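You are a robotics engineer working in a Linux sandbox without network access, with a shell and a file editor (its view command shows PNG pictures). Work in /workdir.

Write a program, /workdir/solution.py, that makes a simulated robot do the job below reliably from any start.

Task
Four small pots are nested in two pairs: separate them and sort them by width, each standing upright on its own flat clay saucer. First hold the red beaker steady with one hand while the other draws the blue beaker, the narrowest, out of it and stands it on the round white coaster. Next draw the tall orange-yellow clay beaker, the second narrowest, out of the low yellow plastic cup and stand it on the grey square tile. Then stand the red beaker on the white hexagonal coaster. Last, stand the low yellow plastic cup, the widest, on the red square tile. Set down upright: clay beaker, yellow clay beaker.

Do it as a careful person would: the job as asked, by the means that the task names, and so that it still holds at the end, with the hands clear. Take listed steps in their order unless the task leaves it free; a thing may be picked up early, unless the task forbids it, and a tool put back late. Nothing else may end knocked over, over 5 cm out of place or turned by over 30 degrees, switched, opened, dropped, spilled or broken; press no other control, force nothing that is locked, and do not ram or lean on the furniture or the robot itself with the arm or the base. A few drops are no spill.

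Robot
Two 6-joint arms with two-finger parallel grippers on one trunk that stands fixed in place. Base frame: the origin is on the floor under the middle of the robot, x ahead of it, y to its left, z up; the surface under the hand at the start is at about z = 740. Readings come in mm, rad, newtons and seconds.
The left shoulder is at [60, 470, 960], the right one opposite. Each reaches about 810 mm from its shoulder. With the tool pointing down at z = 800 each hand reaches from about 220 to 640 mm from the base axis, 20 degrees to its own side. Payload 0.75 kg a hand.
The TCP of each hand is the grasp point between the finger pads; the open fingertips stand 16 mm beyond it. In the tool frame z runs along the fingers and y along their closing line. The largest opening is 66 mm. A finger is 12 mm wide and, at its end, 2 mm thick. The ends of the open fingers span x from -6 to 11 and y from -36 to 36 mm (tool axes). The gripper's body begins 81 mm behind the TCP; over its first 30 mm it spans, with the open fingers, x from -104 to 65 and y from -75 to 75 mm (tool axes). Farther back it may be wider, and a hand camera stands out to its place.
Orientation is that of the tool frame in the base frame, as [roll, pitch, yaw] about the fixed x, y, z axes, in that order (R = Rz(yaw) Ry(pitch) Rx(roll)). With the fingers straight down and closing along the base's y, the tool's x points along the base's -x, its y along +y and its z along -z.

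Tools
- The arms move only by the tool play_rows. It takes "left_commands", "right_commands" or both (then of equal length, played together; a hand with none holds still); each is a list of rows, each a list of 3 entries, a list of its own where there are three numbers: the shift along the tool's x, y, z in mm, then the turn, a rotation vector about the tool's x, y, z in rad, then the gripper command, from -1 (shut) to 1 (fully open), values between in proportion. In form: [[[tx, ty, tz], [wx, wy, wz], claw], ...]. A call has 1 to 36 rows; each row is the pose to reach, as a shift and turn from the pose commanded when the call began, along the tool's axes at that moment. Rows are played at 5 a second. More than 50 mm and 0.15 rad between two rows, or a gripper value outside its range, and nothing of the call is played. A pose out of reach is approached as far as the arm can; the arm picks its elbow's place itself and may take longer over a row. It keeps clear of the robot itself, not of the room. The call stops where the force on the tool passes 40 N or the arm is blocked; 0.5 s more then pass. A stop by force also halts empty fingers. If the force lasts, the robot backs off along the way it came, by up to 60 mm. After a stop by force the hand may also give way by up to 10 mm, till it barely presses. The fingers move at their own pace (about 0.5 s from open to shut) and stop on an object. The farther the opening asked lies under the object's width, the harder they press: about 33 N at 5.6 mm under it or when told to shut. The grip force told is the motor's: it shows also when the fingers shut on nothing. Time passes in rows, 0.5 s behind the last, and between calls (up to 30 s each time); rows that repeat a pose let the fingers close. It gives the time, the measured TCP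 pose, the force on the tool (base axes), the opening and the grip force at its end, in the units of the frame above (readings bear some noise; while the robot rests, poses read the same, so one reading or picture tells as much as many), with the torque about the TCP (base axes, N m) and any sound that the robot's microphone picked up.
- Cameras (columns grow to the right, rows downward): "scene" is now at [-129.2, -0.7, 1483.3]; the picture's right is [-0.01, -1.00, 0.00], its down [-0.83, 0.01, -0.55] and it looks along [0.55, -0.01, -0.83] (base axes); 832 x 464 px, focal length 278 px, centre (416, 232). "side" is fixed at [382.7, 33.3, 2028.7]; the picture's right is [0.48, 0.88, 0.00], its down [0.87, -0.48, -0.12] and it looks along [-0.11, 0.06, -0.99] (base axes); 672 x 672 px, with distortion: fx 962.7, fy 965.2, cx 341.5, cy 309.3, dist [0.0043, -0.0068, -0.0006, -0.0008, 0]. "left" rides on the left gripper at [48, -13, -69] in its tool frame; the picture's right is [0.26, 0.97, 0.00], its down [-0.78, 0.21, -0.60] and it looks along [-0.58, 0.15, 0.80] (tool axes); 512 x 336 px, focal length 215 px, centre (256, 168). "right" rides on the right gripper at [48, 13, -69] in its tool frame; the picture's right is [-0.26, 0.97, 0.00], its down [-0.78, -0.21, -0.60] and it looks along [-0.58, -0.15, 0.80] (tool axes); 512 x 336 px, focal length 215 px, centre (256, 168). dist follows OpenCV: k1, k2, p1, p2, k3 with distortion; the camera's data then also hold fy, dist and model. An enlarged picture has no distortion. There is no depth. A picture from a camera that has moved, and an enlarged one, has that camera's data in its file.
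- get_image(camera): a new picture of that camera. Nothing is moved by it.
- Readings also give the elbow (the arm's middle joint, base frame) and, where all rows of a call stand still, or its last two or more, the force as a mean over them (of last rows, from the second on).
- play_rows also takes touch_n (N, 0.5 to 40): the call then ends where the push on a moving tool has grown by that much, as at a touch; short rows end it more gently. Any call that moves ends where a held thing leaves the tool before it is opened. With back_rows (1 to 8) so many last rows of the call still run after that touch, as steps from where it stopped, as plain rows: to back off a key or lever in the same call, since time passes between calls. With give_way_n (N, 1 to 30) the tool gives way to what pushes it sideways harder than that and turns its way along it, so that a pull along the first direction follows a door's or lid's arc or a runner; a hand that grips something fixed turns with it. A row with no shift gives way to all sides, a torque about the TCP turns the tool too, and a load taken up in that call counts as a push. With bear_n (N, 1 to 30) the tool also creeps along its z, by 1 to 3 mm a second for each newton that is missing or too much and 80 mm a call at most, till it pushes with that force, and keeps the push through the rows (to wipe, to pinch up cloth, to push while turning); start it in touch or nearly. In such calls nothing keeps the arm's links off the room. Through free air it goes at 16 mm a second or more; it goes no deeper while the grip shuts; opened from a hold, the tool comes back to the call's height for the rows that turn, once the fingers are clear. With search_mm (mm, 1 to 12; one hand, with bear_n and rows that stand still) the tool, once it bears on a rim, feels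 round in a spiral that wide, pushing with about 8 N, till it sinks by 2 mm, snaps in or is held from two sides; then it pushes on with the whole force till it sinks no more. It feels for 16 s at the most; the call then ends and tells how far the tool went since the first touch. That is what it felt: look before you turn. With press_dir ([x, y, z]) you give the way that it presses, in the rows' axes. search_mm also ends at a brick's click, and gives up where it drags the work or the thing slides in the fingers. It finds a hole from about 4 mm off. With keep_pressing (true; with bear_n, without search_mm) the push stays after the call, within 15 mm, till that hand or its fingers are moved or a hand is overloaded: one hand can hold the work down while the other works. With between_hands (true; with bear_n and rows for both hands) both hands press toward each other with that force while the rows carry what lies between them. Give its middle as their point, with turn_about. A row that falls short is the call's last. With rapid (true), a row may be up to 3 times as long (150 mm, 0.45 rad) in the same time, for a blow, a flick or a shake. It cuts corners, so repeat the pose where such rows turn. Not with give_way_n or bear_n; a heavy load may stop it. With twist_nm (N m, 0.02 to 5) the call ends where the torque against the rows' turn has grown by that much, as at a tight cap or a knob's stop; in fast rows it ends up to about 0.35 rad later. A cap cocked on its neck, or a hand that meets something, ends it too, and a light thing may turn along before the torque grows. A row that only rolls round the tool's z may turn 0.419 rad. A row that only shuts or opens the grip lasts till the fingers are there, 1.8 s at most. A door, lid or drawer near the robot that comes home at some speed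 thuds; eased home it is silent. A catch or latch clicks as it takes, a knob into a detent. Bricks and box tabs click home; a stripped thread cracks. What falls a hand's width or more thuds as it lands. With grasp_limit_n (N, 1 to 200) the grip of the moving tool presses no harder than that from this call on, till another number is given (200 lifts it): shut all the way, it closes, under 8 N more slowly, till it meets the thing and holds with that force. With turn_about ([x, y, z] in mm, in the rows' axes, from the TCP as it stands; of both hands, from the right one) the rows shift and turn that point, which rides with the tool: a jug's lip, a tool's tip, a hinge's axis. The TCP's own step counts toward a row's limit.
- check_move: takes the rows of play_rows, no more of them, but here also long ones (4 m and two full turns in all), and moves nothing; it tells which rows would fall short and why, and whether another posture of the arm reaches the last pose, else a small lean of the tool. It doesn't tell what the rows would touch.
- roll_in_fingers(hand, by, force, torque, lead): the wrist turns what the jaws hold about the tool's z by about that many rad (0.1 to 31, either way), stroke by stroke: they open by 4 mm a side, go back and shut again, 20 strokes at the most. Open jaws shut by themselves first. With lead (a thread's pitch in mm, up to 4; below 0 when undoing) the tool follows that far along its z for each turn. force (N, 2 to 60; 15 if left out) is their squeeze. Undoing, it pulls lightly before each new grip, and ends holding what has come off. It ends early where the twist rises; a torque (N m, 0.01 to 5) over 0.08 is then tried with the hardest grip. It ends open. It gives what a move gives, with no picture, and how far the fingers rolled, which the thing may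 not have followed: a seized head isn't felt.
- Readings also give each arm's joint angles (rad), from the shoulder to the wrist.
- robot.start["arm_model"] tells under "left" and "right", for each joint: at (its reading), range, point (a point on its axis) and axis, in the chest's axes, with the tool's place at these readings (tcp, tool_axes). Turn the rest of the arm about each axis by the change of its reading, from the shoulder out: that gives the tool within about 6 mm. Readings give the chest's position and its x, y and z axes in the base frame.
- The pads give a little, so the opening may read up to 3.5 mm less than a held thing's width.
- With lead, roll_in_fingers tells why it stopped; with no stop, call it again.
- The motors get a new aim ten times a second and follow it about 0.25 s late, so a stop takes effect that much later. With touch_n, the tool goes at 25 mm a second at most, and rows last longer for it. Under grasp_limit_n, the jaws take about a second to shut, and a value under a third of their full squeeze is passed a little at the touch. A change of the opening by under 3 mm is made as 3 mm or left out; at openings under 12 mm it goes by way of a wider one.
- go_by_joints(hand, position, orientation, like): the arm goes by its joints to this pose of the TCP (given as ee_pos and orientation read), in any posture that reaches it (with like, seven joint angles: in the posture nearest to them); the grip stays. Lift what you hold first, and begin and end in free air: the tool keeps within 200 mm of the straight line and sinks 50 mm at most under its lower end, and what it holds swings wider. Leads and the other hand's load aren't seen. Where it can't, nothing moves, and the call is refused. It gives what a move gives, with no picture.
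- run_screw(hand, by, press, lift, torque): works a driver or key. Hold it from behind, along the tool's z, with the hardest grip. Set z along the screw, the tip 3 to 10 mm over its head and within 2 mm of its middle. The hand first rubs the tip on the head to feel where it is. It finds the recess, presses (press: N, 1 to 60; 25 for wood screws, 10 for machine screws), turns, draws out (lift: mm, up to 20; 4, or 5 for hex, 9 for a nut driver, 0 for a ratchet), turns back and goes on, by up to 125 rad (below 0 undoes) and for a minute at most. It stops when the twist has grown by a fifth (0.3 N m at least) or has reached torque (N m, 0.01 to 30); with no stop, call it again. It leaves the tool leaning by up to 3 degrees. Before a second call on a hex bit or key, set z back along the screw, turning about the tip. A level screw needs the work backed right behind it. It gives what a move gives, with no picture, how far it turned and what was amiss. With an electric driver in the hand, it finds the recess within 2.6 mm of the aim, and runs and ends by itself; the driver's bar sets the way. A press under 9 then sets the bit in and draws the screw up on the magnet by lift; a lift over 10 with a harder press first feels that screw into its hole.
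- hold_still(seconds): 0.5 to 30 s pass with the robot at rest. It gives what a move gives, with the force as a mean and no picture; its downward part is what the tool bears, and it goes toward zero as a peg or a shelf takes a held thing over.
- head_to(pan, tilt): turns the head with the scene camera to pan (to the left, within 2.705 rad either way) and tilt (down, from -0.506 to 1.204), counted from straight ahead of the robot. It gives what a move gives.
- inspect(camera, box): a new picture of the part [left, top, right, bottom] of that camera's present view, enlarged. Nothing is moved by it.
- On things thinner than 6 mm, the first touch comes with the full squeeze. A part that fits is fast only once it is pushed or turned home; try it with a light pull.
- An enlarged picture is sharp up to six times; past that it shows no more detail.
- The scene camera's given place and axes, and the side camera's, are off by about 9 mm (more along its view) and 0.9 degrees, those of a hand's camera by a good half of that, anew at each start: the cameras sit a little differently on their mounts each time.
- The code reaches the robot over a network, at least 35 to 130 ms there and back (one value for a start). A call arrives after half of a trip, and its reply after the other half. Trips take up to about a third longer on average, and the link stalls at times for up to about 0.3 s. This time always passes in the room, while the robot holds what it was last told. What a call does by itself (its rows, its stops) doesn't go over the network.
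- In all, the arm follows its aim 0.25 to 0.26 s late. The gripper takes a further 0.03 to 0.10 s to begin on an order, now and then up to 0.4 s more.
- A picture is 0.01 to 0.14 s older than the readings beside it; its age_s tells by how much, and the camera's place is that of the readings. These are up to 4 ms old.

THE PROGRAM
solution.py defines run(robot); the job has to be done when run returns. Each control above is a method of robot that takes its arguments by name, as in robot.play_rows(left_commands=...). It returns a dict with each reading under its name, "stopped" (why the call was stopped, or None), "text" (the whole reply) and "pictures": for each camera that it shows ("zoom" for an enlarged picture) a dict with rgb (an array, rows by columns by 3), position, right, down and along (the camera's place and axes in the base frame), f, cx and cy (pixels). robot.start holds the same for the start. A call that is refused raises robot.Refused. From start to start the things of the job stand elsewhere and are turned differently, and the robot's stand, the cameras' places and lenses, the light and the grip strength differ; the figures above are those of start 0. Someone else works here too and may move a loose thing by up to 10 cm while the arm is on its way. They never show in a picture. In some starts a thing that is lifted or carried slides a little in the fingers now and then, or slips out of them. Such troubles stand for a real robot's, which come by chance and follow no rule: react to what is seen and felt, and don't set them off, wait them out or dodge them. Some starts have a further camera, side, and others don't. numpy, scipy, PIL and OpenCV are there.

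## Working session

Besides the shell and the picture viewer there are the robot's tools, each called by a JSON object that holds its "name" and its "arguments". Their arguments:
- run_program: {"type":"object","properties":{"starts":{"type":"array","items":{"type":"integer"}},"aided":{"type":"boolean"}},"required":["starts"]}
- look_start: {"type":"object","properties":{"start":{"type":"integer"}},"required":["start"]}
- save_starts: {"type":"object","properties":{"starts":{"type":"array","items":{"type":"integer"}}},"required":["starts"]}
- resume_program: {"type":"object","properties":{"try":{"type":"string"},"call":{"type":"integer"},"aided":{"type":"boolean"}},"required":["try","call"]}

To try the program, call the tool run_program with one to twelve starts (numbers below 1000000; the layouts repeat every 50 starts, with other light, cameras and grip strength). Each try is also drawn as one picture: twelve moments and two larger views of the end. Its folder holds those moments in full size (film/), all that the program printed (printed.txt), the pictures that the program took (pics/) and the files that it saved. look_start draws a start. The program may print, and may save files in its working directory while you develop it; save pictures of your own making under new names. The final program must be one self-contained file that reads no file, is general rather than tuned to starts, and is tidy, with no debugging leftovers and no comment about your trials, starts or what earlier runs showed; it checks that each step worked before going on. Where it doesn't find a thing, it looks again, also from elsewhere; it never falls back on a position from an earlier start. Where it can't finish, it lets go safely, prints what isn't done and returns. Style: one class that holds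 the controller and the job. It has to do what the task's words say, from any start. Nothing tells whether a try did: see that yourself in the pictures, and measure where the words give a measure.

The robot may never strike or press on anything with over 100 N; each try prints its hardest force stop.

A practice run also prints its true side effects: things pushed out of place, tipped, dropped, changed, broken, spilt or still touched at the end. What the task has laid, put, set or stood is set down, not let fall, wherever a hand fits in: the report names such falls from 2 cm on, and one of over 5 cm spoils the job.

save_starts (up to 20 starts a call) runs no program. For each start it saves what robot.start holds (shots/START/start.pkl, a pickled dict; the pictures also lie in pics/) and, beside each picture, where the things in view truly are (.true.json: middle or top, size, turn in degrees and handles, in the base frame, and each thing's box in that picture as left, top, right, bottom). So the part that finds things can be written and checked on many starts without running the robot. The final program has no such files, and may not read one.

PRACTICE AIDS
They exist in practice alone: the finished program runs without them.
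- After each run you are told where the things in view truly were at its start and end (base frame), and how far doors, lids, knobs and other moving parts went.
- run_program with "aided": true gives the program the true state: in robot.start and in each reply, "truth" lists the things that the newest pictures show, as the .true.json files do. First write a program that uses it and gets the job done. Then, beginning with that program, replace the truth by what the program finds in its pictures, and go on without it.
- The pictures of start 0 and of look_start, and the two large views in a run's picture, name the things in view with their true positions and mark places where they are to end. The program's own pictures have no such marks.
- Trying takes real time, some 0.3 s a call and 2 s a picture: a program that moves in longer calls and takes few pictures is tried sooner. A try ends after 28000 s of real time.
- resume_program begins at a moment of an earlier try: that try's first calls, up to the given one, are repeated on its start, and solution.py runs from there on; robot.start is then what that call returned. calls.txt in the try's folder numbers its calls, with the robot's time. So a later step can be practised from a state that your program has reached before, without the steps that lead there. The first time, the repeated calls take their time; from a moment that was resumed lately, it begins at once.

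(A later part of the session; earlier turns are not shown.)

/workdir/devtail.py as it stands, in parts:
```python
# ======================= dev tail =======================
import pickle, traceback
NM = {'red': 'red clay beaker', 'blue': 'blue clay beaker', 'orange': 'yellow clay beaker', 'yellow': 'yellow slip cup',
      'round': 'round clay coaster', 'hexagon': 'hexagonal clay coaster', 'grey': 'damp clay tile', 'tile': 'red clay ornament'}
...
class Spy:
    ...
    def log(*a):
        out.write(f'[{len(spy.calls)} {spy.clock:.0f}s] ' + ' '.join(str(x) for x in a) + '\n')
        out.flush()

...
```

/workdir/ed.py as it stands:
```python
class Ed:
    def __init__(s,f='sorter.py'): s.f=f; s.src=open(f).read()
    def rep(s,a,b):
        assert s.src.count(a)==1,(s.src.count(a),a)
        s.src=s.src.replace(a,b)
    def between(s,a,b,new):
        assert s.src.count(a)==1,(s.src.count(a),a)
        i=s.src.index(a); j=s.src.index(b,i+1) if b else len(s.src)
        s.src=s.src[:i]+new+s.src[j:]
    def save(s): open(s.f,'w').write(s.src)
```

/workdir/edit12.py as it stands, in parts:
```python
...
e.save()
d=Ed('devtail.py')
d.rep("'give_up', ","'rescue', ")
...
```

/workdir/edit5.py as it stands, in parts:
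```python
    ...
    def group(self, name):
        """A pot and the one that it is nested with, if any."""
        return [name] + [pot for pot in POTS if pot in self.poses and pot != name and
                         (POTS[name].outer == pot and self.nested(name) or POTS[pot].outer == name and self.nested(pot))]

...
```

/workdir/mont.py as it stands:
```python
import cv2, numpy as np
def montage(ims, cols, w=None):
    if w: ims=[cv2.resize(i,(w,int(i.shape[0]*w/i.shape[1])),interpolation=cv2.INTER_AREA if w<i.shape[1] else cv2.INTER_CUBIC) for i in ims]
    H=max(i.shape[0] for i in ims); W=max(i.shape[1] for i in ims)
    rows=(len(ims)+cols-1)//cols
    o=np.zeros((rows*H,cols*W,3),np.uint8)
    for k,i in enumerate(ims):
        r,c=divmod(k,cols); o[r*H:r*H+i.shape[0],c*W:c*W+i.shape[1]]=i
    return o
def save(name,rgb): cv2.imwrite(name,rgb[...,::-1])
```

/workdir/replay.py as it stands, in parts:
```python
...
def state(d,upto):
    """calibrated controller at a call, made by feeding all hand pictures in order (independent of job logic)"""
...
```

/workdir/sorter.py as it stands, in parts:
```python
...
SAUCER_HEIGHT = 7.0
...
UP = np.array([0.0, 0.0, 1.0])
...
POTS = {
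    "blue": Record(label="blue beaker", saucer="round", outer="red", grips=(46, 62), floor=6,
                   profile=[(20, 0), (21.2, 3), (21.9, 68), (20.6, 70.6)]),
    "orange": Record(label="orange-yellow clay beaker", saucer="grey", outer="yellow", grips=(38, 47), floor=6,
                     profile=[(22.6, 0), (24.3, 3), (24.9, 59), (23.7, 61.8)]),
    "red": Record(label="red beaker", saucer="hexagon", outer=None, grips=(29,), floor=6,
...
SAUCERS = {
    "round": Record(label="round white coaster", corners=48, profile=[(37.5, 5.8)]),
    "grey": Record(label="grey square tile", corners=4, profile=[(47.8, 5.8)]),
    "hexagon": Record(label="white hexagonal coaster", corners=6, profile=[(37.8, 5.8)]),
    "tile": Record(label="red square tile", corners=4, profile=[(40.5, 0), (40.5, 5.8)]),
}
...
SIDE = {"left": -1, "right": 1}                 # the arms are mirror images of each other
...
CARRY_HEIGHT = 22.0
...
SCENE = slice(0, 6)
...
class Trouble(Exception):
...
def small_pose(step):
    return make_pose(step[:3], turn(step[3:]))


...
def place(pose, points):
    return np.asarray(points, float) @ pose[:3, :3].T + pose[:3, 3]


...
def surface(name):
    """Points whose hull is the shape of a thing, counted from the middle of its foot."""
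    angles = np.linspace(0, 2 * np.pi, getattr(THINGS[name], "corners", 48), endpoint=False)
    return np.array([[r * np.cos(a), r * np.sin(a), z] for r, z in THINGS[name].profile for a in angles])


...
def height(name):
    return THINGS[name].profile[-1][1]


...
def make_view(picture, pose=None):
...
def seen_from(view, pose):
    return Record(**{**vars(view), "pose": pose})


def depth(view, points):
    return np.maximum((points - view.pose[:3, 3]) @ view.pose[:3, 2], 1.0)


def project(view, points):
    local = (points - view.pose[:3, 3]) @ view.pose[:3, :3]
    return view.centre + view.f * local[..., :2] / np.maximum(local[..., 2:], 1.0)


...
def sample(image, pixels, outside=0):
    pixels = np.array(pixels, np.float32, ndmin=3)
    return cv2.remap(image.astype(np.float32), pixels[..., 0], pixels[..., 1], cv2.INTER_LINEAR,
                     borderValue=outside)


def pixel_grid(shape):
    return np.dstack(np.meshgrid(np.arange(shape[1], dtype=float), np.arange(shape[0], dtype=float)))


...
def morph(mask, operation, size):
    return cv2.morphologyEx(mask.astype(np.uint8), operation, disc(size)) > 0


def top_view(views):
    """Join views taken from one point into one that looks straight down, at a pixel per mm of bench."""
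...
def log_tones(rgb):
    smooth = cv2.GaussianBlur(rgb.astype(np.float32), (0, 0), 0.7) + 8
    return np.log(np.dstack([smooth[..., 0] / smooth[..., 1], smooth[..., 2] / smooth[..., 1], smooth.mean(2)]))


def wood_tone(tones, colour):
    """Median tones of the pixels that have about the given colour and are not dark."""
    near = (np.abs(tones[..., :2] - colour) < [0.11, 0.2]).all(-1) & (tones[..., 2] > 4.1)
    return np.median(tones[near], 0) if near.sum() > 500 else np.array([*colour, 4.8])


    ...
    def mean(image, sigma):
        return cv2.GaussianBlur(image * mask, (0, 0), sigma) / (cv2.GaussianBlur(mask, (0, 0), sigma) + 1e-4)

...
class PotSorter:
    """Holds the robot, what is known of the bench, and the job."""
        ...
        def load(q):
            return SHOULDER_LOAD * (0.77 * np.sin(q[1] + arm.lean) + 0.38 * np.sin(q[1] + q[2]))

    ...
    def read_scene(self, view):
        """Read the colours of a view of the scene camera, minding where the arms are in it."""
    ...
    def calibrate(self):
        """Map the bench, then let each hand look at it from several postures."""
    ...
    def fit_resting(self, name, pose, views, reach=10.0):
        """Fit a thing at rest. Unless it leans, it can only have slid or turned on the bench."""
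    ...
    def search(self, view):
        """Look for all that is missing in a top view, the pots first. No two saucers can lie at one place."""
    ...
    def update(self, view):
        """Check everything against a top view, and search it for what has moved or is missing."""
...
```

```bash
cd /workdir; cat > slides.py <<'E'
import glob,re,numpy as np,sys
n=0
for d in sorted(glob.glob('runs/0*')):
    try: L=open(d+'/log.txt').read().split('\n')
    except: continue
    prev=None
    for l in L:
        if 'LIFT' in l: prev=None; n+=1
        m=re.search(r'\[(\d+) .*load (\w+) .*in hand \[(.*?)\] foot z ([\d.]+)',l)
        if m:
            v=np.array(m.group(3).split(),float)
            if prev is not None and np.linalg.norm(v-prev)>3.5: print(d,m.group(1),m.group(2),(v-prev).round(1),m.group(4))
            prev=v
        if 'left the tool' in l: print(d,l[:60],'SLIP')
print(n,'lifts')
E
python3 slides.py; cat replay.py; cat t20.py
```

```text
runs/008_start2 <run_path>.Trouble: the left arm was stopped: stopped in row SLIP
runs/008_start3 86 blue [ 2.8  0.3 -4. ] 767.6
runs/008_start5 83 blue [-2.3  1.3 -4.3] 775.6
runs/008_start5 179 red [-3.   0.8 -2.3] 777.3
runs/009_start1 124 orange [ 1.3 -0.9 13.7] 754.3
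runs/009_start5 144 orange [ 3.8 -1.7 14.1] 767.7
runs/010_start12 211 orange [10.3 -0.1 -8.6] 772.1
runs/010_start12 221 orange [  7.1  -0.6 -17. ] 763.1
runs/012_start18 144 orange [ 6.5  0.4 -2.5] 781.2
runs/012_start21 163 red [ 1.4 -2.2 17.1] 746.9
runs/012_start22 [135 210s] PRINT the right arm was stopped: stopped in row 1 SLIP
runs/012_start24 119 orange [-3.   0.2  2.7] 782.0
runs/012_start26 76 blue [-1.3 -0.6  3.2] 795.7
runs/012_start27 85 blue [ 0.9 -1.5  3.1] 799.3
132 lifts
"""offline replay of a run with the current sorter.py; stops at call `upto` or when the calls diverge"""
import pickle,sys; import sorter; from sorter import *; from mont import *
np.set_printoptions(suppress=True,linewidth=200,precision=2)
class End(BaseException): pass
class Fake:
    class Refused(Exception): pass
    def __init__(s,d,upto): s.start,s.calls=pickle.load(open(f'runs/{d}/log.pkl','rb')); s.k=0; s.upto=upto
    def __getattr__(s,name):
        def call(**kw):
            if s.k>=min(s.upto,len(s.calls)) or s.calls[s.k][0]!=name: raise End()
            s.k+=1; return s.calls[s.k-1][2]
        return call
def state(d,upto):
    """calibrated controller at a call, made by feeding all hand pictures in order (independent of job logic)"""
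    rb=Fake(d,upto); P=PotSorter(rb); V={h:[] for h in SIDE}; Z=[]; done=set(); P.views=[]
    for k,(n,kw,r) in enumerate(rb.calls[:upto]):
        if isinstance(r,str): continue
        if 'left_ee_pos' in r:
            b={h:P.joints(h) for h in SIDE}; P.readings=r
            for h in SIDE: P.loosen(h,np.linalg.norm(P.joints(h)-b[h]))
        elif n=='get_image' and kw['camera']=='scene': P.scene=make_view(r['pictures']['scene'])
        elif n=='inspect':
            z=make_view(r['pictures']['zoom']); z=seen_from(z,z.pose@small_pose(P.calibration[SCENE]))
            if z.f<1500:
                Z.append(z)
                if len(Z)%4==0:
                    v=top_view(Z[-4:]); P.wood['scene']=wood_tone(log_tones(v.rgb),P.wood['scene'])[:2]; P.bench=P.read_scene(v)
                    if P.map is None: P.map=P.bench; P.map.grain=grain(v.light,v.wood)
                    else: P.update(P.bench)
            else: P.views.append(P.read_scene(z))
        elif n=='get_image':
            h=kw['camera']; rb.k=k; v=P.hand_view(h); V[h].append(v); P.views.append(v)
            if len(V[h])==1: P.wood[h]=wood_tone(log_tones(v.rgb),WOOD)[:2]
            if h not in done and sum(w.matched for w in V[h])>=4 and P.match_fingers(h,V[h]): done.add(h)
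    return P
def draw(P,name,pose,v,reach=2.):
    im=np.ascontiguousarray(np.clip(v.rgb*1.3,0,255).astype(np.uint8)); pts,nr=outline(v,place(pose,surface(name)),96); cl=P.visible(name,v,pts,nr)
    px,sc=project(v,pts),v.f/depth(v,pts); off,fall=find_edges(v.signal[name],px,nr,sc,reach)
    for p,c,o,f in zip(px,cl,off,fall):
        if np.abs(p).max()<3000: cv2.circle(im,tuple(p.round().astype(int)),2,(90,90,90) if not c else (0,255,0) if f>.25 and abs(o)<1.5 else (255,0,255),-1)
    return im
import pickle,sys,numpy as np,cv2
from mont import *
d=sys.argv[1]; st,calls=pickle.load(open(f'runs/{d}/log.pkl','rb')); ims=[]
for k in map(int,sys.argv[2:]):
    im=list(calls[k-1][2]['pictures'].values())[0]['rgb']; ims.append(np.clip(im*1.2,0,255).astype(np.uint8))
save('v/a.png',montage(ims,min(len(ims),3),w=450))
```

```bash
cd /workdir; grep -n 'orange' runs/012_start18/log.txt | cut -c1-150 | head -30; awk -F'[][ ]' '$2>=125 && $2<=150' runs/012_start22/log.txt | cut -c1-170
```

```text
32:      orange [339.  -7. 755.] err [-2.6  3.3  2.2] tilt 44.1/0 
114:      orange [337.  -9. 756.] err [-4.2  1.9  3. ] tilt 43.7/0 
119:[106 173s] EXAMINE orange
123:[110 193s] PLAN orange False
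124:[110 193s] DETOUR orange
125:[110 193s] PLAN orange False
126:[110 193s] PLAN orange False
127:[110 193s] PLAN orange False
128:[110 193s] PLAN orange False
129:[110 193s] PLAN orange False
130:[110 193s] PLAN orange False
138:[110 193s] PLAN orange False
140:[110 193s] PLAN orange False
142:[110 193s] PLAN orange False
144:[110 193s] PLAN orange False
146:[110 193s] PLAN orange False
148:[110 193s] PLAN orange False
150:[110 193s] PLAN orange False
152:[110 193s] PLAN orange False
154:[110 193s] PLAN orange False
156:[110 193s] PLAN orange False
158:[110 193s] PLAN orange False
160:[110 193s] PLAN orange False
161:[110 193s] PRINT the orange-yellow clay beaker or its saucer is out of reach
167:      orange [309.  -5. 744.] err [-11.    4.9  -0.1] tilt 0.0/0 
172:[114 193s] PLAN orange 1.6 right h130 t20 c0.5 > right h120 t20 c0.9 
173:[114 193s] GRASP orange
177:[117 230s]   track orange True shown 1.07 sup 0.76 err [-8.1 -0.8 -0.1] tilt 0.0/0
181:[120 233s]   track orange True shown 1.05 sup 0.75 err [-8.1 -0.9 -0.1] tilt 0.0/0
187:[131 247s]   track orange True shown 1.00 sup 0.62 err [-8.3 -0.6 -0.1] tilt 0.0/0
[126 201s]   settle right 2 off(tool) [-0.4  0.3  1.2]
[127 201s]   view right True [-0.2  0.2  0.4]
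[128 201s]   track yellow True shown 0.94 sup 0.72 err [-6.5  2.9  0.3] tilt 0.0/0
[128 201s]   track orange True shown 0.86 sup 0.83 err [-5.7  2.8 -0.1] tilt 0.0/0
[129 203s]   fingers right 0 48.6 20.7
[129 203s] LIFT right orange
[130 203s]   view right True [0.3 0.1 0.1]
[131 203s]     load orange shown 0.59 sup 0.93 err [-5.8  3.4  0.1] tilt 1.9/0 in hand [19.  -0.2 50.5] foot z 744.2
[132 206s]   move right [264.  -6. 841.] off [-0.  -1.2 -2.8] 0.4 F [-1.6, -5.1, -4.3]
[133 206s]   view right True [ 0.9 -0.1  0. ]
[134 206s]     load orange shown 1.30 sup 0.96 err [-5.5  3.  -0.4] tilt 2.8/0 in hand [19.3  1.1 50.6] foot z 783.7
[134 206s] SET_DOWN
[135 210s] PRINT the right arm was stopped: stopped in row 10 (right hand): the held thing left the tool; the commanded pose is now the measured one
[136 212s]   fingers right 66.0 65.5 0.1
[137 217s]   move right [ 333. -429.  997.] off [-2.1  0.4 -5.3] 1.0 F [4.7, 0.5, -0.1]
[137 217s] SURVEY
[141 217s] update 
[141 217s] PLAN orange 3.9 right h120 t20 c1.3 > right h70 t20 c1.9 
[141 217s] GRASP orange
[142 227s]   move right [304. -78. 900.] off [ 1.  -1.8 -1. ] 1.0 F [0.9, 0.8, -0.7]
[143 227s]   view right True [0.3 2.4 2.7]
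[144 227s]   track orange True shown 1.82 sup 0.67 err [-6.5  3.5 -0.1] tilt 0.0/0
[145 230s]   move right [304. -78. 842.] off [0.2 0.5 0.6] 0.3 F [2.6, 3.2, -1.0]
[146 230s]   view right False [0. 0. 0.]
[147 230s]   track orange True shown 1.82 sup 0.75 err [-6.1  3.1 -0.1] tilt 0.0/0
[148 232s]   move right [306. -81. 786.] off [0.8 0.2 0.2] 0.3 F [-1.4, 0.2, -1.4]
[149 234s]   settle right 1 off(tool) [ 0.1  0.5 -0.2]
[150 234s]   view right False [0. 0. 0.]
```

```bash
cd /workdir; cat > t25.py <<'E'
from replay import *
P=state('012_start18',109)
print(P.wood)
b=P.bench
def crop(v,pt,h=70):
    c=project(v,np.array(pt,float)).round().astype(int); s=int(h*v.f/depth(v,np.array(pt,float)))
    return np.s_[max(c[1]-s,0):c[1]+s,max(c[0]-s,0):c[0]+s]
ims=[]
for v in [b]+P.views[-2:]:
    w=crop(v,[320,-10,770])
    ims+= [np.clip(v.rgb[w]*1.2,0,255).astype(np.uint8)]+[np.dstack([(v.signal[n][w]*255).astype(np.uint8)]*3) for n in ('orange','yellow')]
save('v/a.png',montage(ims,3,w=330))
E
python3 t25.py
```

```text
{'scene': array([ 0.12, -0.27], dtype=float32), 'left': array([ 0.19, -0.28], dtype=float32), 'right': array([ 0.14, -0.28], dtype=float32)}
```

View /workdir/v/a.png

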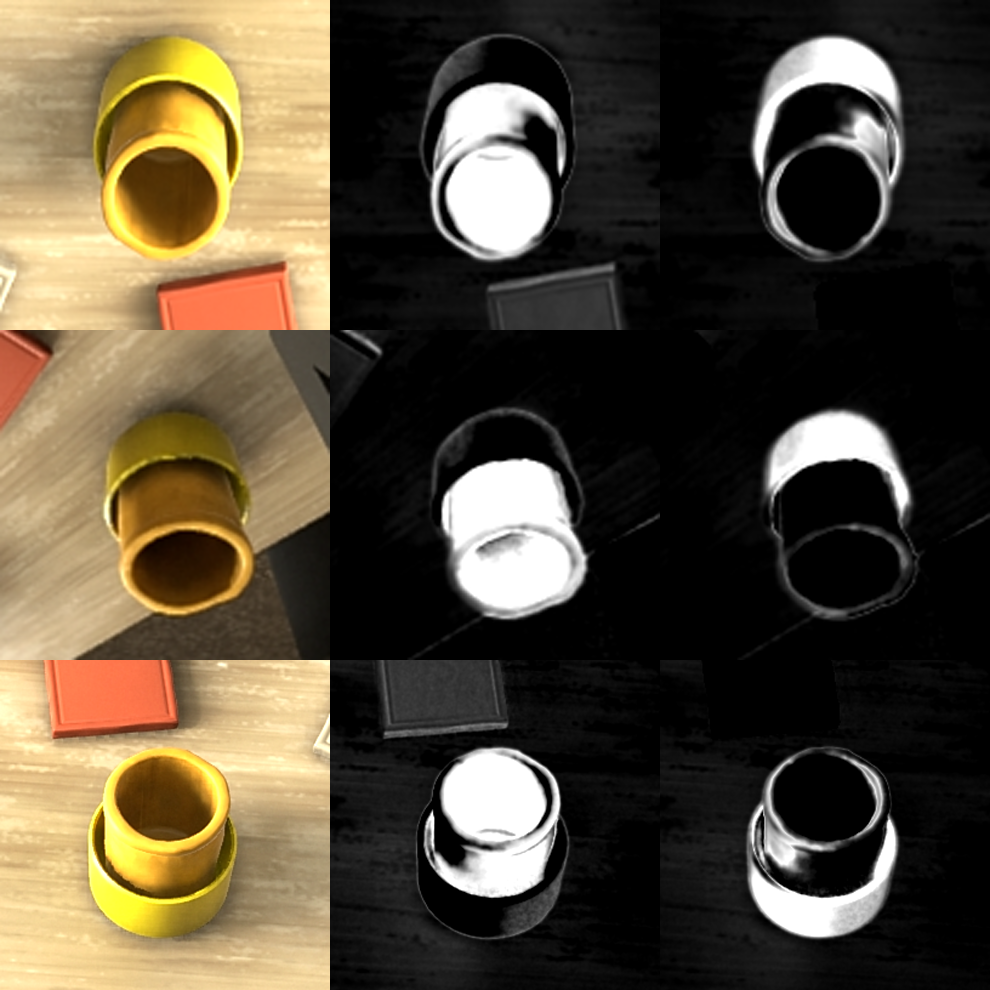

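```bash
cd /workdir; cat > t26.py <<'E'
from replay import *
import matplotlib
E
python3 -c "import matplotlib; print(matplotlib.__version__)"; cat > t26.py <<'E'
from replay import *
import glob
# pixel statistics of the orange beaker and the yellow cup in the scene zooms, taken when each stands alone
rows=[]
for d in ['012_start18','012_start20','012_start22','012_start16']:
    st,calls=pickle.load(open(f'runs/{d}/log.pkl','rb'))
    zs=[r for n,kw,r in calls if n=='inspect'][-4:]
    T={t['name']:t for r in zs for t in r['truth']}
    for nm,n in (('yellow clay beaker','orange'),('yellow slip cup','yellow')):
        px=[]
        for r in zs:
            v=make_view(r['pictures']['zoom']); b=[t for t in r['truth'] if t['name']==nm]
            if not b: continue
            l,t,rr,bb=map(int,b[0]['box']); im=v.rgb[max(t,0):bb,max(l,0):rr]
            if im.size==0: continue
            tn=log_tones(im); m=morph(tn[...,1]<-0.7,cv2.MORPH_ERODE,3)&(tn[...,0]<0.62)
            px.append(np.c_[im[m],tn[m]])
        px=np.vstack(px)
        print(d,n,len(px))
        for lo,hi in ((0,80),(80,130),(130,170),(170,195),(195,215),(215,235),(235,256)):
            s=px[(px[:,1]>=lo)&(px[:,1]<hi)]
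            if len(s)>20: print('   G',lo,hi,len(s),'R',np.percentile(s[:,0],[10,50,90]),'r',np.percentile(s[:,3],[10,50,90]),'b',np.percentile(s[:,4],[10,50,90]))
E
python3 t26.py
```

```text
Traceback (most recent call last):
  File "<string>", line 1, in <module>
    import matplotlib; print(matplotlib.__version__)
    ^^^^^^^^^^^^^^^^^
ModuleNotFoundError: No module named 'matplotlib'
Traceback (most recent call last):
  File "/workdir/t26.py", line 14, in <module>
    l,t,rr,bb=map(int,b[0]['box']); im=v.rgb[max(t,0):bb,max(l,0):rr]
                      ~~~~^^^^^^^
KeyError: 'box'
```

```bash
cd /workdir; cat > t26.py <<'E'
from replay import *
import glob
for d in ['012_start18','012_start20','012_start22','012_start16']:
    st,calls=pickle.load(open(f'runs/{d}/log.pkl','rb'))
    zs=[r for n,kw,r in calls if n=='inspect'][-4:]
    T={t['name']:t for r in zs for t in r['truth']}
    for nm,n in (('yellow clay beaker','orange'),('yellow slip cup','yellow')):
        px=[]
        for r in zs:
            v=make_view(r['pictures']['zoom'])
            c=project(v,np.array(T[nm]['centre'],float)); im=v.rgb
            tn=log_tones(im); near=np.linalg.norm(pixel_grid(im.shape)-c,axis=2)<70
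            m=morph(tn[...,1]<-0.65,cv2.MORPH_ERODE,3)&near
            px.append(np.c_[im[m],tn[m]])
        px=np.vstack(px)
        print(d,n,len(px))
        for lo,hi in ((0,80),(80,130),(130,170),(170,195),(195,215),(215,235),(235,256)):
            s=px[(px[:,1]>=lo)&(px[:,1]<hi)]
            if len(s)>20: print('   G',lo,hi,len(s),'R',np.percentile(s[:,0],[10,50,90]),'r',np.percentile(s[:,3],[10,50,90]),'b',np.percentile(s[:,4],[10,50,90]))
E
python3 t26.py
```

```text
012_start18 orange 14382
   G 0 80 4110 R [ 65.  72. 105.] r [0.38 0.43 0.46] b [-1.49 -1.37 -1.24]
   G 80 130 3153 R [124. 143. 176.] r [0.33 0.35 0.36] b [-1.15 -1.02 -0.84]
   G 130 170 1541 R [191. 209. 228.] r [0.29 0.32 0.34] b [-1.14 -1.08 -0.95]
   G 170 195 1598 R [234. 245. 254.] r [0.25 0.28 0.3 ] b [-1.11 -1.04 -0.91]
   G 195 215 1526 R [251. 255. 255.] r [0.17 0.21 0.25] b [-1.11 -1.06 -0.95]
   G 215 235 1358 R [252. 255. 255.] r [0.09 0.13 0.16] b [-1.1  -1.04 -0.9 ]
   G 235 256 1096 R [253. 255. 255.] r [0.   0.02 0.08] b [-0.95 -0.86 -0.76]
012_start18 yellow 28185
   G 0 80 1669 R [82. 91. 97.] r [0.17 0.19 0.21] b [-2.34 -2.22 -1.7 ]
   G 80 130 16171 R [105. 123. 148.] r [0.16 0.18 0.22] b [-2.55 -1.98 -1.25]
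   G 130 170 2522 R [159. 175. 192.] r [0.13 0.16 0.2 ] b [-2.45 -1.51 -1.26]
   G 170 195 1309 R [198. 208. 219.] r [0.1  0.13 0.15] b [-2.23 -1.57 -1.28]
   G 195 215 1065 R [223. 232. 241.] r [0.09 0.12 0.13] b [-2.13 -1.64 -1.21]
   G 215 235 1059 R [243. 252. 255.] r [0.07 0.11 0.13] b [-2.02 -1.69 -1.08]
   G 235 256 4390 R [254. 255. 255.] r [-0.    0.    0.05] b [-1.76 -1.24 -0.83]
012_start20 orange 15141
   G 0 80 7219 R [ 58.  76. 109.] r [0.34 0.39 0.43] b [-1.32 -1.15 -0.9 ]
   G 80 130 5557 R [124. 154. 173.] r [0.3  0.32 0.35] b [-1.04 -0.98 -0.9 ]
   G 130 170 2336 R [180. 188. 204.] r [0.28 0.29 0.3 ] b [-0.99 -0.93 -0.83]
   G 170 195 29 R [217.4 225.  229. ] r [0.25 0.26 0.27] b [-0.81 -0.78 -0.75]
012_start20 yellow 23048
   G 0 80 6154 R [77. 92. 98.] r [0.18 0.2  0.22] b [-2.31 -2.08 -1.23]
   G 80 130 13055 R [101. 110. 144.] r [0.15 0.19 0.21] b [-2.2  -1.84 -1.25]
   G 130 170 2929 R [153. 162. 180.] r [0.12 0.14 0.15] b [-1.66 -1.46 -1.  ]
   G 170 195 493 R [194. 204. 213.] r [0.11 0.12 0.13] b [-1.24 -0.98 -0.82]
   G 195 215 304 R [219.  226.  233.7] r [0.1  0.11 0.12] b [-1.15 -0.95 -0.81]
   G 215 235 113 R [236.2 240.  248. ] r [0.1  0.1  0.11] b [-1.18 -0.91 -0.78]
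012_start22 orange 15526
   G 0 80 7239 R [ 58.  71. 109.] r [0.36 0.4  0.43] b [-1.34 -1.2  -0.91]
   G 80 130 5287 R [128. 159. 180.] r [0.33 0.36 0.38] b [-1.1  -1.05 -0.95]
   G 130 170 2999 R [185. 195. 210.] r [0.31 0.33 0.34] b [-1.08 -1.   -0.88]
012_start22 yellow 29101
   G 0 80 8147 R [78. 91. 98.] r [0.17 0.19 0.21] b [-2.31 -2.05 -1.63]
   G 80 130 15652 R [100. 109. 147.] r [0.18 0.19 0.22] b [-2.29 -1.7  -1.34]
   G 130 170 3917 R [158. 168. 184.] r [0.14 0.16 0.18] b [-2.   -1.47 -1.04]
   G 170 195 786 R [198. 208. 218.] r [0.13 0.14 0.15] b [-1.3  -1.01 -0.79]
   G 195 215 437 R [224. 231. 240.] r [0.12 0.13 0.14] b [-1.27 -1.   -0.83]
   G 215 235 143 R [244. 248. 255.] r [0.1  0.12 0.13] b [-1.1  -0.86 -0.75]
012_start16 orange 14769
   G 0 80 5132 R [ 77.  86. 114.] r [0.39 0.42 0.46] b [-1.31 -1.14 -1.  ]
   G 80 130 7599 R [133. 150. 171.] r [0.34 0.37 0.4 ] b [-1.06 -0.99 -0.88]
   G 130 170 2038 R [189. 198. 209.] r [0.32 0.34 0.35] b [-1.01 -0.94 -0.85]
012_start16 yellow 10101
   G 0 80 448 R [ 89.7  97.  107.3] r [0.2  0.24 0.53] b [-2.32 -2.12 -0.96]
   G 80 130 8651 R [116. 131. 148.] r [0.18 0.22 0.24] b [-2.38 -1.8  -1.33]
   G 130 170 562 R [156. 167. 196.] r [0.15 0.17 0.19] b [-1.62 -1.47 -1.05]
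   G 170 195 303 R [202.2 211.  221. ] r [0.14 0.15 0.17] b [-1.36 -1.17 -0.89]
   G 195 215 115 R [225. 230. 236.] r [0.13 0.14 0.15] b [-1.1  -1.01 -0.78]
   G 215 235 22 R [242.1 246.  247. ] r [0.11 0.12 0.13] b [-0.77 -0.72 -0.69]
```

```bash
cd /workdir; cat > bias.py <<'E'
import sys,glob,re,pickle,numpy as np
exec(open('devtail.py').read().split('np.set_print')[0].split('traceback\n')[1])
G={'blue':'round','orange':'grey','red':'hexagon','yellow':'tile'}
O={a:[] for a in G}; E={a:[] for a in NM}; LD={a:[] for a in G}
for d in sum([sorted(glob.glob(f'runs/{p}_*')) for p in sys.argv[1:]],[]):
    st,calls=pickle.load(open(d+'/log.pkl','rb')); T={}
    for n,kw,r in calls:
        if not isinstance(r,str):
            for t in r.get('truth') or []: T[t['name']]=t
    for a,b in G.items(): O[a].append(np.subtract(T[NM[a]]['centre'],T[NM[b]]['centre'])[:2])
    L=open(d+'/log.txt').read()
    last=L[L.rindex('update'):]
    e={m.group(1):np.array(m.group(2).split(),float) for m in re.finditer(r'\n +(\w+) \[.*?\] err \[(.*?)\]',last)}
    for a,b in G.items(): E[a].append(e[a]-e[b])
    for a,b in G.items():
        m=re.findall(r'load '+a+r' .*?err \[(.*?)\].*\n(?:.*nudge.*\n)?.*track '+b+r' True shown ([\d.]+) .*err \[(.*?)\]',L)
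        if m: LD[a].append(np.r_[np.array(m[-1][0].split(),float)-np.array(m[-1][2].split(),float),float(m[-1][1])])
np.set_printoptions(precision=1,suppress=True)
for a in G: print(a,'true off',np.mean(O[a],0),np.std(O[a],0),'max',np.linalg.norm(O[a],axis=1).max().round(1),'| final est err',np.mean(E[a],0),np.std(E[a],0),'| last look err',np.mean(LD[a],0),np.std(LD[a],0))
E
python3 bias.py 009 012; awk -F'[][ ]' '$2>=222' runs/012_start26/log.txt | cut -c1-150
```

```text
blue true off [-0.3 -0.2] [1.7 0.9] max 6.1 | final est err [ 1.2  0.  -0.2] [0.4 0.3 0. ] | last look err [ 1.2 -0.  -1.5  0.9] [1.  0.5 1.2 0.2]
orange true off [-0.3  0.7] [1.2 1.1] max 5.0 | final est err [ 0.  -0.2 -0.6] [0.4 0.5 0. ] | last look err [ 1.4 -0.2 -2.8  1.1] [0.5 0.5 0.7 0.1]
red true off [-0.9 -0.2] [1.3 0.9] max 4.1 | final est err [ 1.2 -0.4  0. ] [0.5 0.5 0. ] | last look err [ 2.3 -0.5 -2.   1. ] [0.8 0.5 0.5 0.1]
yellow true off [1.8 0.1] [1.  1.7] max 4.1 | final est err [-0.6  0.  -0.2] [0.4 0.4 0. ] | last look err [-0.5  0.1 -0.3  0.7] [0.8 0.5 0.8 0.2]
[222 312s]   move right [458. -48. 797.] off [-0.3 -0.7 -2.1] 0.3 F [6.3, 6.4, -1.9]
[223 312s]   view right True [-0.8  0.1 -0.1]
[224 312s]     load yellow shown 1.11 sup 0.95 err [-7.8  3.3  0.5] tilt 1.0/1 in hand [10.6  0.4 25.4] foot z 767.3
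[224 312s]   track tile True shown 0.85 sup 1.00 err [-6.2  2.2  0.5] tilt 0.0/0
[225 315s]   move right [458. -48. 783.] off [-0.3 -0.2  0.1] 0.2 F [4.3, 5.8, -2.2]
[226 315s]   view right True [0.6 0.1 0.9]
[227 315s]     load yellow shown 0.96 sup 0.99 err [-7.8  3.   1.2] tilt 0.3/2 in hand [10.6  0.3 25.4] foot z 756.0
[227 315s]   track tile True shown 0.81 sup 1.00 err [-6.2  2.1  0.5] tilt 0.0/0
[228 317s]   move right [458. -48. 779.] off [-1.5  0.2  0.9] 0.3 F [6.3, 8.0, -0.6]
[229 317s]   view right True [ 0.   0.2 -0.2]
[230 317s]     load yellow shown 0.94 sup 0.98 err [-7.6  2.5  0.9] tilt 0.1/2 in hand [10.5  0.3 25.6] foot z 751.7
[230 317s]   track tile True shown 0.62 sup 0.98 err [-6.   2.1  0.5] tilt 0.0/0
[231 319s]   move right [458. -48. 772.] off [3.5 1.2 4.8] 0.7 F [3.3, 2.7, 0.6]
[232 320s]   fingers right 66.0 65.9 0.1
[233 322s]   move right [461. -47. 821.] off [-1.1 -1.4 -4.4] 0.7 F [-0.9, -0.3, -2.5]
[234 324s]   move right [460. -49. 861.] off [-0.4  0.5 -0.9] 0.3 F [-1.0, -1.4, -3.1]
[235 330s]   move right [ 333. -429.  997.] off [ 0.2  0.7 -2.6] 0.9 F [8.1, 2.5, -1.3]
[235 330s] SURVEY
[239 330s] update 
```

```bash
cd /workdir; cp sorter.py sorter_v3.py; cat > edit13.py <<'E'
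from ed import Ed
e=Ed()
e.rep('''    signal = {"blue": (blue - red) / 1.1, "red": (red + 0.3 * blue) / 0.55,
              "orange": np.minimum(-blue / 0.6, 0.5 + warm), "yellow": np.minimum(-blue / 0.8, 0.5 - warm)}
''','''    glare = np.clip((view.rgb[..., 0] - 232.0) / 8, 0, 2) * (blue > -1.1)   # too bright to tell orange from yellow
    signal = {"blue": (blue - red) / 1.1, "red": (red + 0.3 * blue) / 0.55,
              "orange": np.minimum(-blue / 0.6, 0.5 + warm + glare), "yellow": np.minimum(-blue / 0.8, 0.5 - warm)}
''')
e.rep('''        for other in POTS:
            if view.paint[other] is not view.paint[name]:
                clear &= sample(view.paint[other], probes)[:, 0] < 0.5
''','''        foreign = np.any([view.paint[pot] for pot in POTS], 0) & ~view.paint[name]
        clear &= sample(foreign, probes)[:, 0] < 0.5
''')
e.rep("CARRY_HEIGHT = 22.0\n","CARRY_HEIGHT = 28.0                             # over a saucer; leaves room for a pot to slide in the fingers\n")
e.rep("LIFT = 62.0","LIFT = 70.0")
e.rep("rise = height(outer) - POTS[outer].floor + 14 if outer else CARRY_HEIGHT","rise = height(outer) - POTS[outer].floor + 22 if outer else SAUCER_HEIGHT + CARRY_HEIGHT")
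e.rep("shell = np.vstack([surface(arm.load)[::4] * [1, 1, share] for share in (0.5, 1)])","shell = np.vstack([surface(arm.load)[::4] - drop * UP for drop in (0, 12)])")
e.rep("for gap in (8, 4, -3):","for gap in (9, 4, -2):")
e.save()
E
python3 edit13.py; cat > t27.py <<'E'
"""regression: first and last survey of logged runs, searched from scratch; module given as argv[1]"""
import sys,glob,pickle,importlib,numpy as np
from multiprocessing import Pool
S=importlib.import_module(sys.argv[1]); globals().update({k:v for k,v in vars(S).items() if not k.startswith('__')})
exec(open('devtail.py').read().split('np.set_print')[0].split('traceback\n')[1])
class R: pass
def one(d):
    st,calls=pickle.load(open(d+'/log.pkl','rb')); rb=R(); rb.start=st; P=S.PotSorter(rb); Z=[]; out=[]; T={}; sup={}
    for k,(n,kw,r) in enumerate(calls):
        if isinstance(r,str): continue
        for t in r.get('truth') or []: T[t['name']]=t
        if 'left_ee_pos' in r: P.readings=r
        elif n=='get_image' and kw['camera']=='scene': P.scene=make_view(r['pictures']['scene'])
        elif n=='inspect':
            z=make_view(r['pictures']['zoom'])
            if z.f<1500:
                Z.append(z)
                if len(Z)%4==0:
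                    v=top_view(Z[-4:]); P.wood['scene']=wood_tone(log_tones(v.rgb),P.wood['scene'])[:2]; b=P.read_scene(v)
                    if len(Z)==4 or min(P.readings[h+'_width'] for h in SIDE)<64 or not all(NM[n] in T for n in NM): continue
                    P.poses={}; P.update(b)
                    e={n:place(p,[0,0,height(n)/2 if n in POTS else 3.5])-T[NM[n]]['centre'] for n,p in P.poses.items()}
                    ref=e[min(e,key=lambda n:0)]; med=np.median(list(e.values()),0)
                    for n in NM:
                        if n not in e: out.append(f'{k}:{n} missing'); continue
                        tl=np.degrees(np.arccos(min(P.poses[n][2,2],1)))
                        if np.linalg.norm((e[n]-med)[:2])>8 or abs(min(tl,180-tl)-min(T[NM[n]].get('tilt',0),180-T[NM[n]].get('tilt',0)))>10: out.append(f'{k}:{n} {(e[n]-med).round()} tilt {tl:.0f}')
                        sup.setdefault(n,[]).append(P.fit_resting(n,P.poses[n],[b]).support)
    return d[5:]+' '+' '.join(f'{n[:2]}{min(sup.get(n,[0])):.2f}' for n in NM)+' '+'; '.join(out)
if __name__=='__main__':
    for l in Pool(8).map(one,sum([sorted(glob.glob(f'runs/{p}*')) for p in sys.argv[2:]],[])): print(l)
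E
nproc; time OMP_NUM_THREADS=1 python3 t27.py sorter_v3 012 009; OMP_NUM_THREADS=1 python3 t27.py sorter 012 009
```

```text
2
012_start16 re0.96 bl0.75 or0.82 ye0.97 ro0.53 he0.95 gr0.64 ti0.94 224:orange [ 8. -7. -8.] tilt 0; 224:grey [102. 212.   0.] tilt 0
012_start17 re0.90 bl0.80 or0.85 ye0.97 ro0.44 he0.96 gr0.94 ti0.98 
012_start18 re0.91 bl0.79 or0.70 ye0.73 ro0.85 he0.76 gr0.90 ti1.00 31:orange [ 3. -0.  2.] tilt 46; 31:round missing; 105:blue [ 9. 12. -7.] tilt 0; 105:orange [ 2. -0.  2.] tilt 46; 105:round missing; 113:blue [ 9. 12. -7.] tilt 0; 113:orange [ 2. -0.  2.] tilt 46; 113:round missing; 166:blue [ 9. 12. -7.] tilt 0; 166:orange [ 10.  -4. -14.] tilt 90; 166:round missing; 209:blue [ 9. 12. -7.] tilt 0; 209:orange [ 10.  -4. -14.] tilt 90; 209:round missing; 256:blue [ 7. 12. -7.] tilt 0; 256:orange [  8.  -5. -14.] tilt 90; 256:round [  26. -195.    0.] tilt 0; 256:hexagon missing
012_start19 re0.96 bl0.76 or0.92 ye0.90 ro1.00 he1.00 gr0.60 ti0.97 187:grey missing; 232:grey [ -70. -105.    0.] tilt 0
012_start20 re0.90 bl0.88 or0.88 ye0.97 ro0.95 he0.94 gr0.95 ti1.00 29:orange [  6.  -2. -10.] tilt 90
012_start21 re0.88 bl0.72 or0.92 ye0.91 ro1.00 he1.00 gr0.60 ti0.94 135:grey [153.  71.   0.] tilt 0; 195:grey [ 282. -248.    0.] tilt 0; 237:grey [ 282. -246.    0.] tilt 0; 285:grey [ 282. -246.   -0.] tilt 0
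012_start22 re0.83 bl0.89 or0.80 ye0.80 ro1.00 he1.00 gr0.75 ti1.00 180:grey missing; 229:grey missing; 284:grey [ 65. 210.   0.] tilt 0
012_start23 re0.97 bl0.81 or0.88 ye0.98 ro0.99 he0.97 gr1.00 ti1.00 
012_start24 re0.89 bl0.80 or0.90 ye0.98 ro1.00 he0.96 gr0.81 ti1.00 136:grey missing
012_start25 re0.97 bl0.80 or0.83 ye0.81 ro0.96 he0.92 gr0.87 ti1.00 224:tile missing
012_start26 re0.93 bl0.71 or0.92 ye0.94 ro0.99 he1.00 gr0.61 ti0.88 103:grey [-5.  7.  0.] tilt 0; 144:grey [115.   8.   0.] tilt 0; 192:grey [115.   8.   0.] tilt 0; 238:grey [115.   8.   0.] tilt 0
012_start27 re0.92 bl0.95 or0.90 ye0.92 ro1.00 he0.89 gr0.58 ti0.99 203:grey [315. 130.   0.] tilt 0; 248:grey missing; 248:tile missing
009_start1 re0.99 bl0.86 or0.92 ye0.94 ro1.00 he1.00 gr0.84 ti1.00 
009_start2 re0.87 bl0.79 or0.85 ye0.94 ro1.00 he1.00 gr0.60 ti0.98 140:grey [ -60. -156.    0.] tilt 0; 241:grey [ -60. -157.   -0.] tilt 0
009_start3 re0.94 bl0.79 or0.94 ye0.91 ro1.00 he0.95 gr0.79 ti0.98 257:tile missing
009_start4 re0.80 bl0.56 or0.68 ye0.80 ro1.00 he0.68 gr0.00 ti0.69 29:orange [1. 9. 4.] tilt 13; 29:yellow [ 3.  9. -0.] tilt 0; 29:round [-9. -9.  0.] tilt 0; 29:grey missing; 29:tile missing; 97:blue [ -7. -10.   0.] tilt 3; 97:orange [ 5. 10.  4.] tilt 13; 97:yellow [ 6.  9. -1.] tilt 0; 97:round [-5. -8. -0.] tilt 0; 97:grey missing; 97:tile missing; 142:blue [ -5. -12.   0.] tilt 2; 142:orange [ 4. 14. -7.] tilt 2; 142:yellow [ 6.  8. -0.] tilt 0; 142:round [ -4. -10.   0.] tilt 0; 142:grey missing; 189:blue [ -6. -15.   0.] tilt 2; 189:orange [ 4. 11. -7.] tilt 2; 189:round [ -4. -13.   0.] tilt 0; 189:hexagon missing; 189:grey missing; 243:orange [ 4. 13.  0.] tilt 2; 243:round [ -4. -10.   7.] tilt 0; 243:hexagon missing; 243:grey missing; 243:tile missing
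009_start5 re0.94 bl0.72 or0.85 ye0.84 ro1.00 he0.92 gr0.62 ti0.82 115:blue [-5. -7. -0.] tilt 0; 170:blue [-5. -6.  0.] tilt 0; 170:orange [ 6.  5. -7.] tilt 0; 170:grey missing; 217:orange [11.  5. -8.] tilt 0; 217:grey missing; 264:orange [ 8.  6. -8.] tilt 0; 264:grey [258. -31.   0.] tilt 0
009_start6 re0.97 bl0.88 or0.88 ye0.95 ro0.98 he0.97 gr0.89 ti1.00 246:grey missing
012_start16 re0.96 bl0.75 or0.82 ye0.97 ro0.53 he0.95 gr0.64 ti1.00 224:orange [ 8. -7. -8.] tilt 0; 224:grey [102. 212.   0.] tilt 0
012_start17 re0.90 bl0.80 or0.85 ye0.97 ro0.44 he0.96 gr0.94 ti0.98 
012_start18 re0.91 bl0.79 or0.87 ye0.75 ro0.85 he0.76 gr0.91 ti1.00 31:round missing; 105:blue [10. 12. -7.] tilt 0; 105:round missing; 113:blue [10. 12. -7.] tilt 0; 113:round missing; 166:blue [ 9. 12. -7.] tilt 0; 166:round missing; 209:blue [10. 12. -7.] tilt 0; 209:round missing; 256:blue [ 9. 12. -7.] tilt 0; 256:round [  29. -195.    0.] tilt 0; 256:hexagon missing
012_start19 re0.96 bl0.76 or0.92 ye0.90 ro1.00 he1.00 gr0.60 ti0.97 187:grey missing; 232:grey [ -70. -105.    0.] tilt 0
012_start20 re0.90 bl0.88 or0.88 ye0.97 ro0.95 he0.94 gr0.95 ti1.00 29:orange [  6.  -2. -10.] tilt 90
012_start21 re0.88 bl0.72 or0.91 ye0.91 ro1.00 he1.00 gr0.60 ti0.94 135:grey [153.  71.   0.] tilt 0; 195:grey [ 282. -248.    0.] tilt 0; 237:grey [ 282. -246.    0.] tilt 0; 285:grey [ 282. -246.   -0.] tilt 0
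012_start22 re0.83 bl0.89 or0.80 ye0.80 ro1.00 he1.00 gr0.75 ti1.00 180:grey missing; 229:grey missing; 284:grey [ 65. 210.   0.] tilt 0
012_start23 re0.97 bl0.81 or0.88 ye0.98 ro0.99 he0.97 gr1.00 ti1.00 
012_start24 re0.89 bl0.80 or0.90 ye0.98 ro1.00 he0.96 gr0.81 ti1.00 136:grey missing
012_start25 re0.97 bl0.80 or0.85 ye0.81 ro0.96 he0.92 gr0.87 ti1.00 224:tile missing
012_start26 re0.93 bl0.71 or0.92 ye0.94 ro0.99 he1.00 gr0.61 ti0.88 103:grey [-5.  7.  0.] tilt 0; 144:grey [115.   8.   0.] tilt 0; 192:grey [115.   8.   0.] tilt 0; 238:grey [115.   8.   0.] tilt 0
012_start27 re0.92 bl0.95 or0.90 ye0.92 ro1.00 he0.89 gr0.58 ti0.99 203:grey [315. 130.   0.] tilt 0; 248:grey missing; 248:tile missing
009_start1 re0.99 bl0.86 or0.92 ye0.94 ro1.00 he1.00 gr0.84 ti1.00 
009_start2 re0.87 bl0.79 or0.85 ye0.94 ro1.00 he1.00 gr0.60 ti0.98 140:grey [ -60. -156.    0.] tilt 0; 241:grey [ -60. -157.   -0.] tilt 0
009_start3 re0.94 bl0.79 or0.94 ye0.91 ro1.00 he0.95 gr0.79 ti0.98 257:tile missing
009_start4 re0.80 bl0.56 or0.68 ye0.80 ro1.00 he0.68 gr0.00 ti0.69 29:orange [1. 9. 4.] tilt 13; 29:yellow [ 3.  9. -0.] tilt 0; 29:round [-9. -9.  0.] tilt 0; 29:grey missing; 29:tile missing; 97:blue [ -7. -10.   1.] tilt 3; 97:orange [ 3. 10. -1.] tilt 0; 97:yellow [ 7.  9. -0.] tilt 0; 97:round [-5. -8.  0.] tilt 0; 97:grey missing; 97:tile missing; 142:blue [ -5. -12.   0.] tilt 2; 142:orange [ 4. 14. -7.] tilt 2; 142:yellow [ 6.  8. -0.] tilt 0; 142:round [ -4. -10.   0.] tilt 0; 142:grey missing; 189:blue [ -6. -15.   0.] tilt 2; 189:orange [ 4. 11. -7.] tilt 2; 189:round [ -4. -13.   0.] tilt 0; 189:hexagon missing; 189:grey missing; 243:orange [ 4. 13.  0.] tilt 2; 243:round [ -4. -10.   7.] tilt 0; 243:hexagon missing; 243:grey missing; 243:tile missing
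009_start5 re0.94 bl0.72 or0.85 ye0.84 ro1.00 he0.92 gr0.62 ti0.82 115:blue [-5. -7. -0.] tilt 0; 170:blue [-5. -6.  0.] tilt 0; 170:orange [ 6.  5. -7.] tilt 0; 170:grey missing; 217:orange [11.  5. -8.] tilt 0; 217:grey missing; 264:orange [ 8.  6. -8.] tilt 0; 264:grey [258. -31.   0.] tilt 0
009_start6 re0.97 bl0.88 or0.88 ye0.95 ro0.98 he0.97 gr0.89 ti1.00 246:grey missing
real	3m35.004s
user	6m54.793s
sys	0m6.852s
```

```bash
cd /workdir; cat > edit14.py <<'E'
from ed import Ed
e=Ed()
e.rep('''        """Look for all that is missing in a top view, the pots first. No two saucers can lie at one place."""
        for names in (POTS, SAUCERS):
''','''        """Look for all that is missing in a top view, the outer pots first. No two saucers can lie at one place."""
        for names in (("red", "yellow"), ("blue", "orange"), SAUCERS):
''')
e.save()
E
python3 edit14.py; cat > t28.py <<'E'
"""cache the calibration of each run after its calibrate()"""
from replay import *
import glob,os,re
from multiprocessing import Pool
def one(d):
    if os.path.exists(d+'/cal.pkl'): return
    k=int(re.search(r'\[(\d+) \d+s\] SURVEY',open(d+'/log.txt').read()).group(1))
    pickle.dump(state(d[5:],k).calibration,open(d+'/cal.pkl','wb'))
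if __name__=='__main__': Pool(2).map(one,sum([sorted(glob.glob(f'runs/{p}*')) for p in sys.argv[1:]],[]))
E
export OMP_NUM_THREADS=1; time python3 t28.py 009 012
python3 - <<'E'
s=open('/workdir/t27.py').read()
s=s.replace("sup={}\n","sup={}; cal=pickle.load(open(d+'/cal.pkl','rb'))\n").replace("z=make_view(r['pictures']['zoom'])\n","z=make_view(r['pictures']['zoom']); z=seen_from(z,z.pose@small_pose(cal[SCENE])); P.calibration=cal\n")
s=s.replace("P.poses={}; P.update(b)","P.poses={n:p for n,p in P.poses.items() if n in SAUCERS and any(np.linalg.norm(np.subtract(T[NM[n]]['centre'],T[NM[q]]['centre'])[:2])<15 for q in POTS)}; P.update(b)").replace('Pool(8)','Pool(2)')
open('/workdir/t27.py','w').write(s)
E
python3 t27.py sorter 012 009
```

```text
012_start16 re0.97 bl0.73 or0.96 ye0.94 ro1.00 he1.00 gr0.89 ti1.00 
012_start17 re0.86 bl0.76 or0.94 ye0.97 ro1.00 he1.00 gr0.90 ti0.98 
012_start18 re0.89 bl0.83 or0.87 ye0.80 ro0.89 he0.83 gr0.89 ti1.00 31:blue [20.  8. -1.] tilt 37
012_start19 re0.98 bl0.73 or0.90 ye0.97 ro1.00 he1.00 gr0.93 ti1.00 29:blue [14.  7. -2.] tilt 44; 29:orange [-4. -0.  4.] tilt 12
012_start20 re0.91 bl0.88 or0.92 ye0.95 ro0.97 he1.00 gr0.92 ti0.99 
012_start21 re0.88 bl0.73 or0.96 ye0.93 ro1.00 he1.00 gr0.92 ti1.00 
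012_start22 re0.86 bl0.80 or0.90 ye0.91 ro1.00 he1.00 gr0.82 ti0.98 
012_start23 re0.93 bl0.80 or0.94 ye0.96 ro1.00 he1.00 gr1.00 ti1.00 
012_start24 re0.90 bl0.79 or0.94 ye0.98 ro1.00 he0.97 gr0.81 ti0.99 
012_start25 re0.99 bl0.78 or0.88 ye0.90 ro1.00 he1.00 gr0.85 ti0.97 
012_start26 re0.94 bl0.78 or0.87 ye0.95 ro0.99 he1.00 gr0.84 ti1.00 192:blue [ 19.   5. -21.] tilt 90
012_start27 re0.93 bl0.95 or0.92 ye0.92 ro1.00 he0.86 gr0.90 ti1.00 29:orange [-3.  2.  0.] tilt 14; 108:orange [-3.  2.  0.] tilt 14
009_start1 re0.99 bl0.86 or0.92 ye0.95 ro1.00 he1.00 gr0.85 ti1.00 
009_start2 re0.92 bl0.80 or0.92 ye0.94 ro1.00 he1.00 gr0.75 ti0.98 
009_start3 re0.96 bl0.77 or0.92 ye0.90 ro1.00 he0.92 gr0.79 ti0.98 
009_start4 re0.93 bl0.88 or0.96 ye0.95 ro1.00 he1.00 gr0.87 ti1.00 
009_start5 re0.97 bl0.75 or0.85 ye0.86 ro1.00 he0.89 gr0.99 ti1.00 29:blue [18.  6. -1.] tilt 37
009_start6 re0.97 bl0.79 or0.94 ye0.94 ro1.00 he1.00 gr0.84 ti0.98 29:blue [22.  6. -1.] tilt 40
real	0m47.857s
user	1m28.681s
sys	0m4.572s
```

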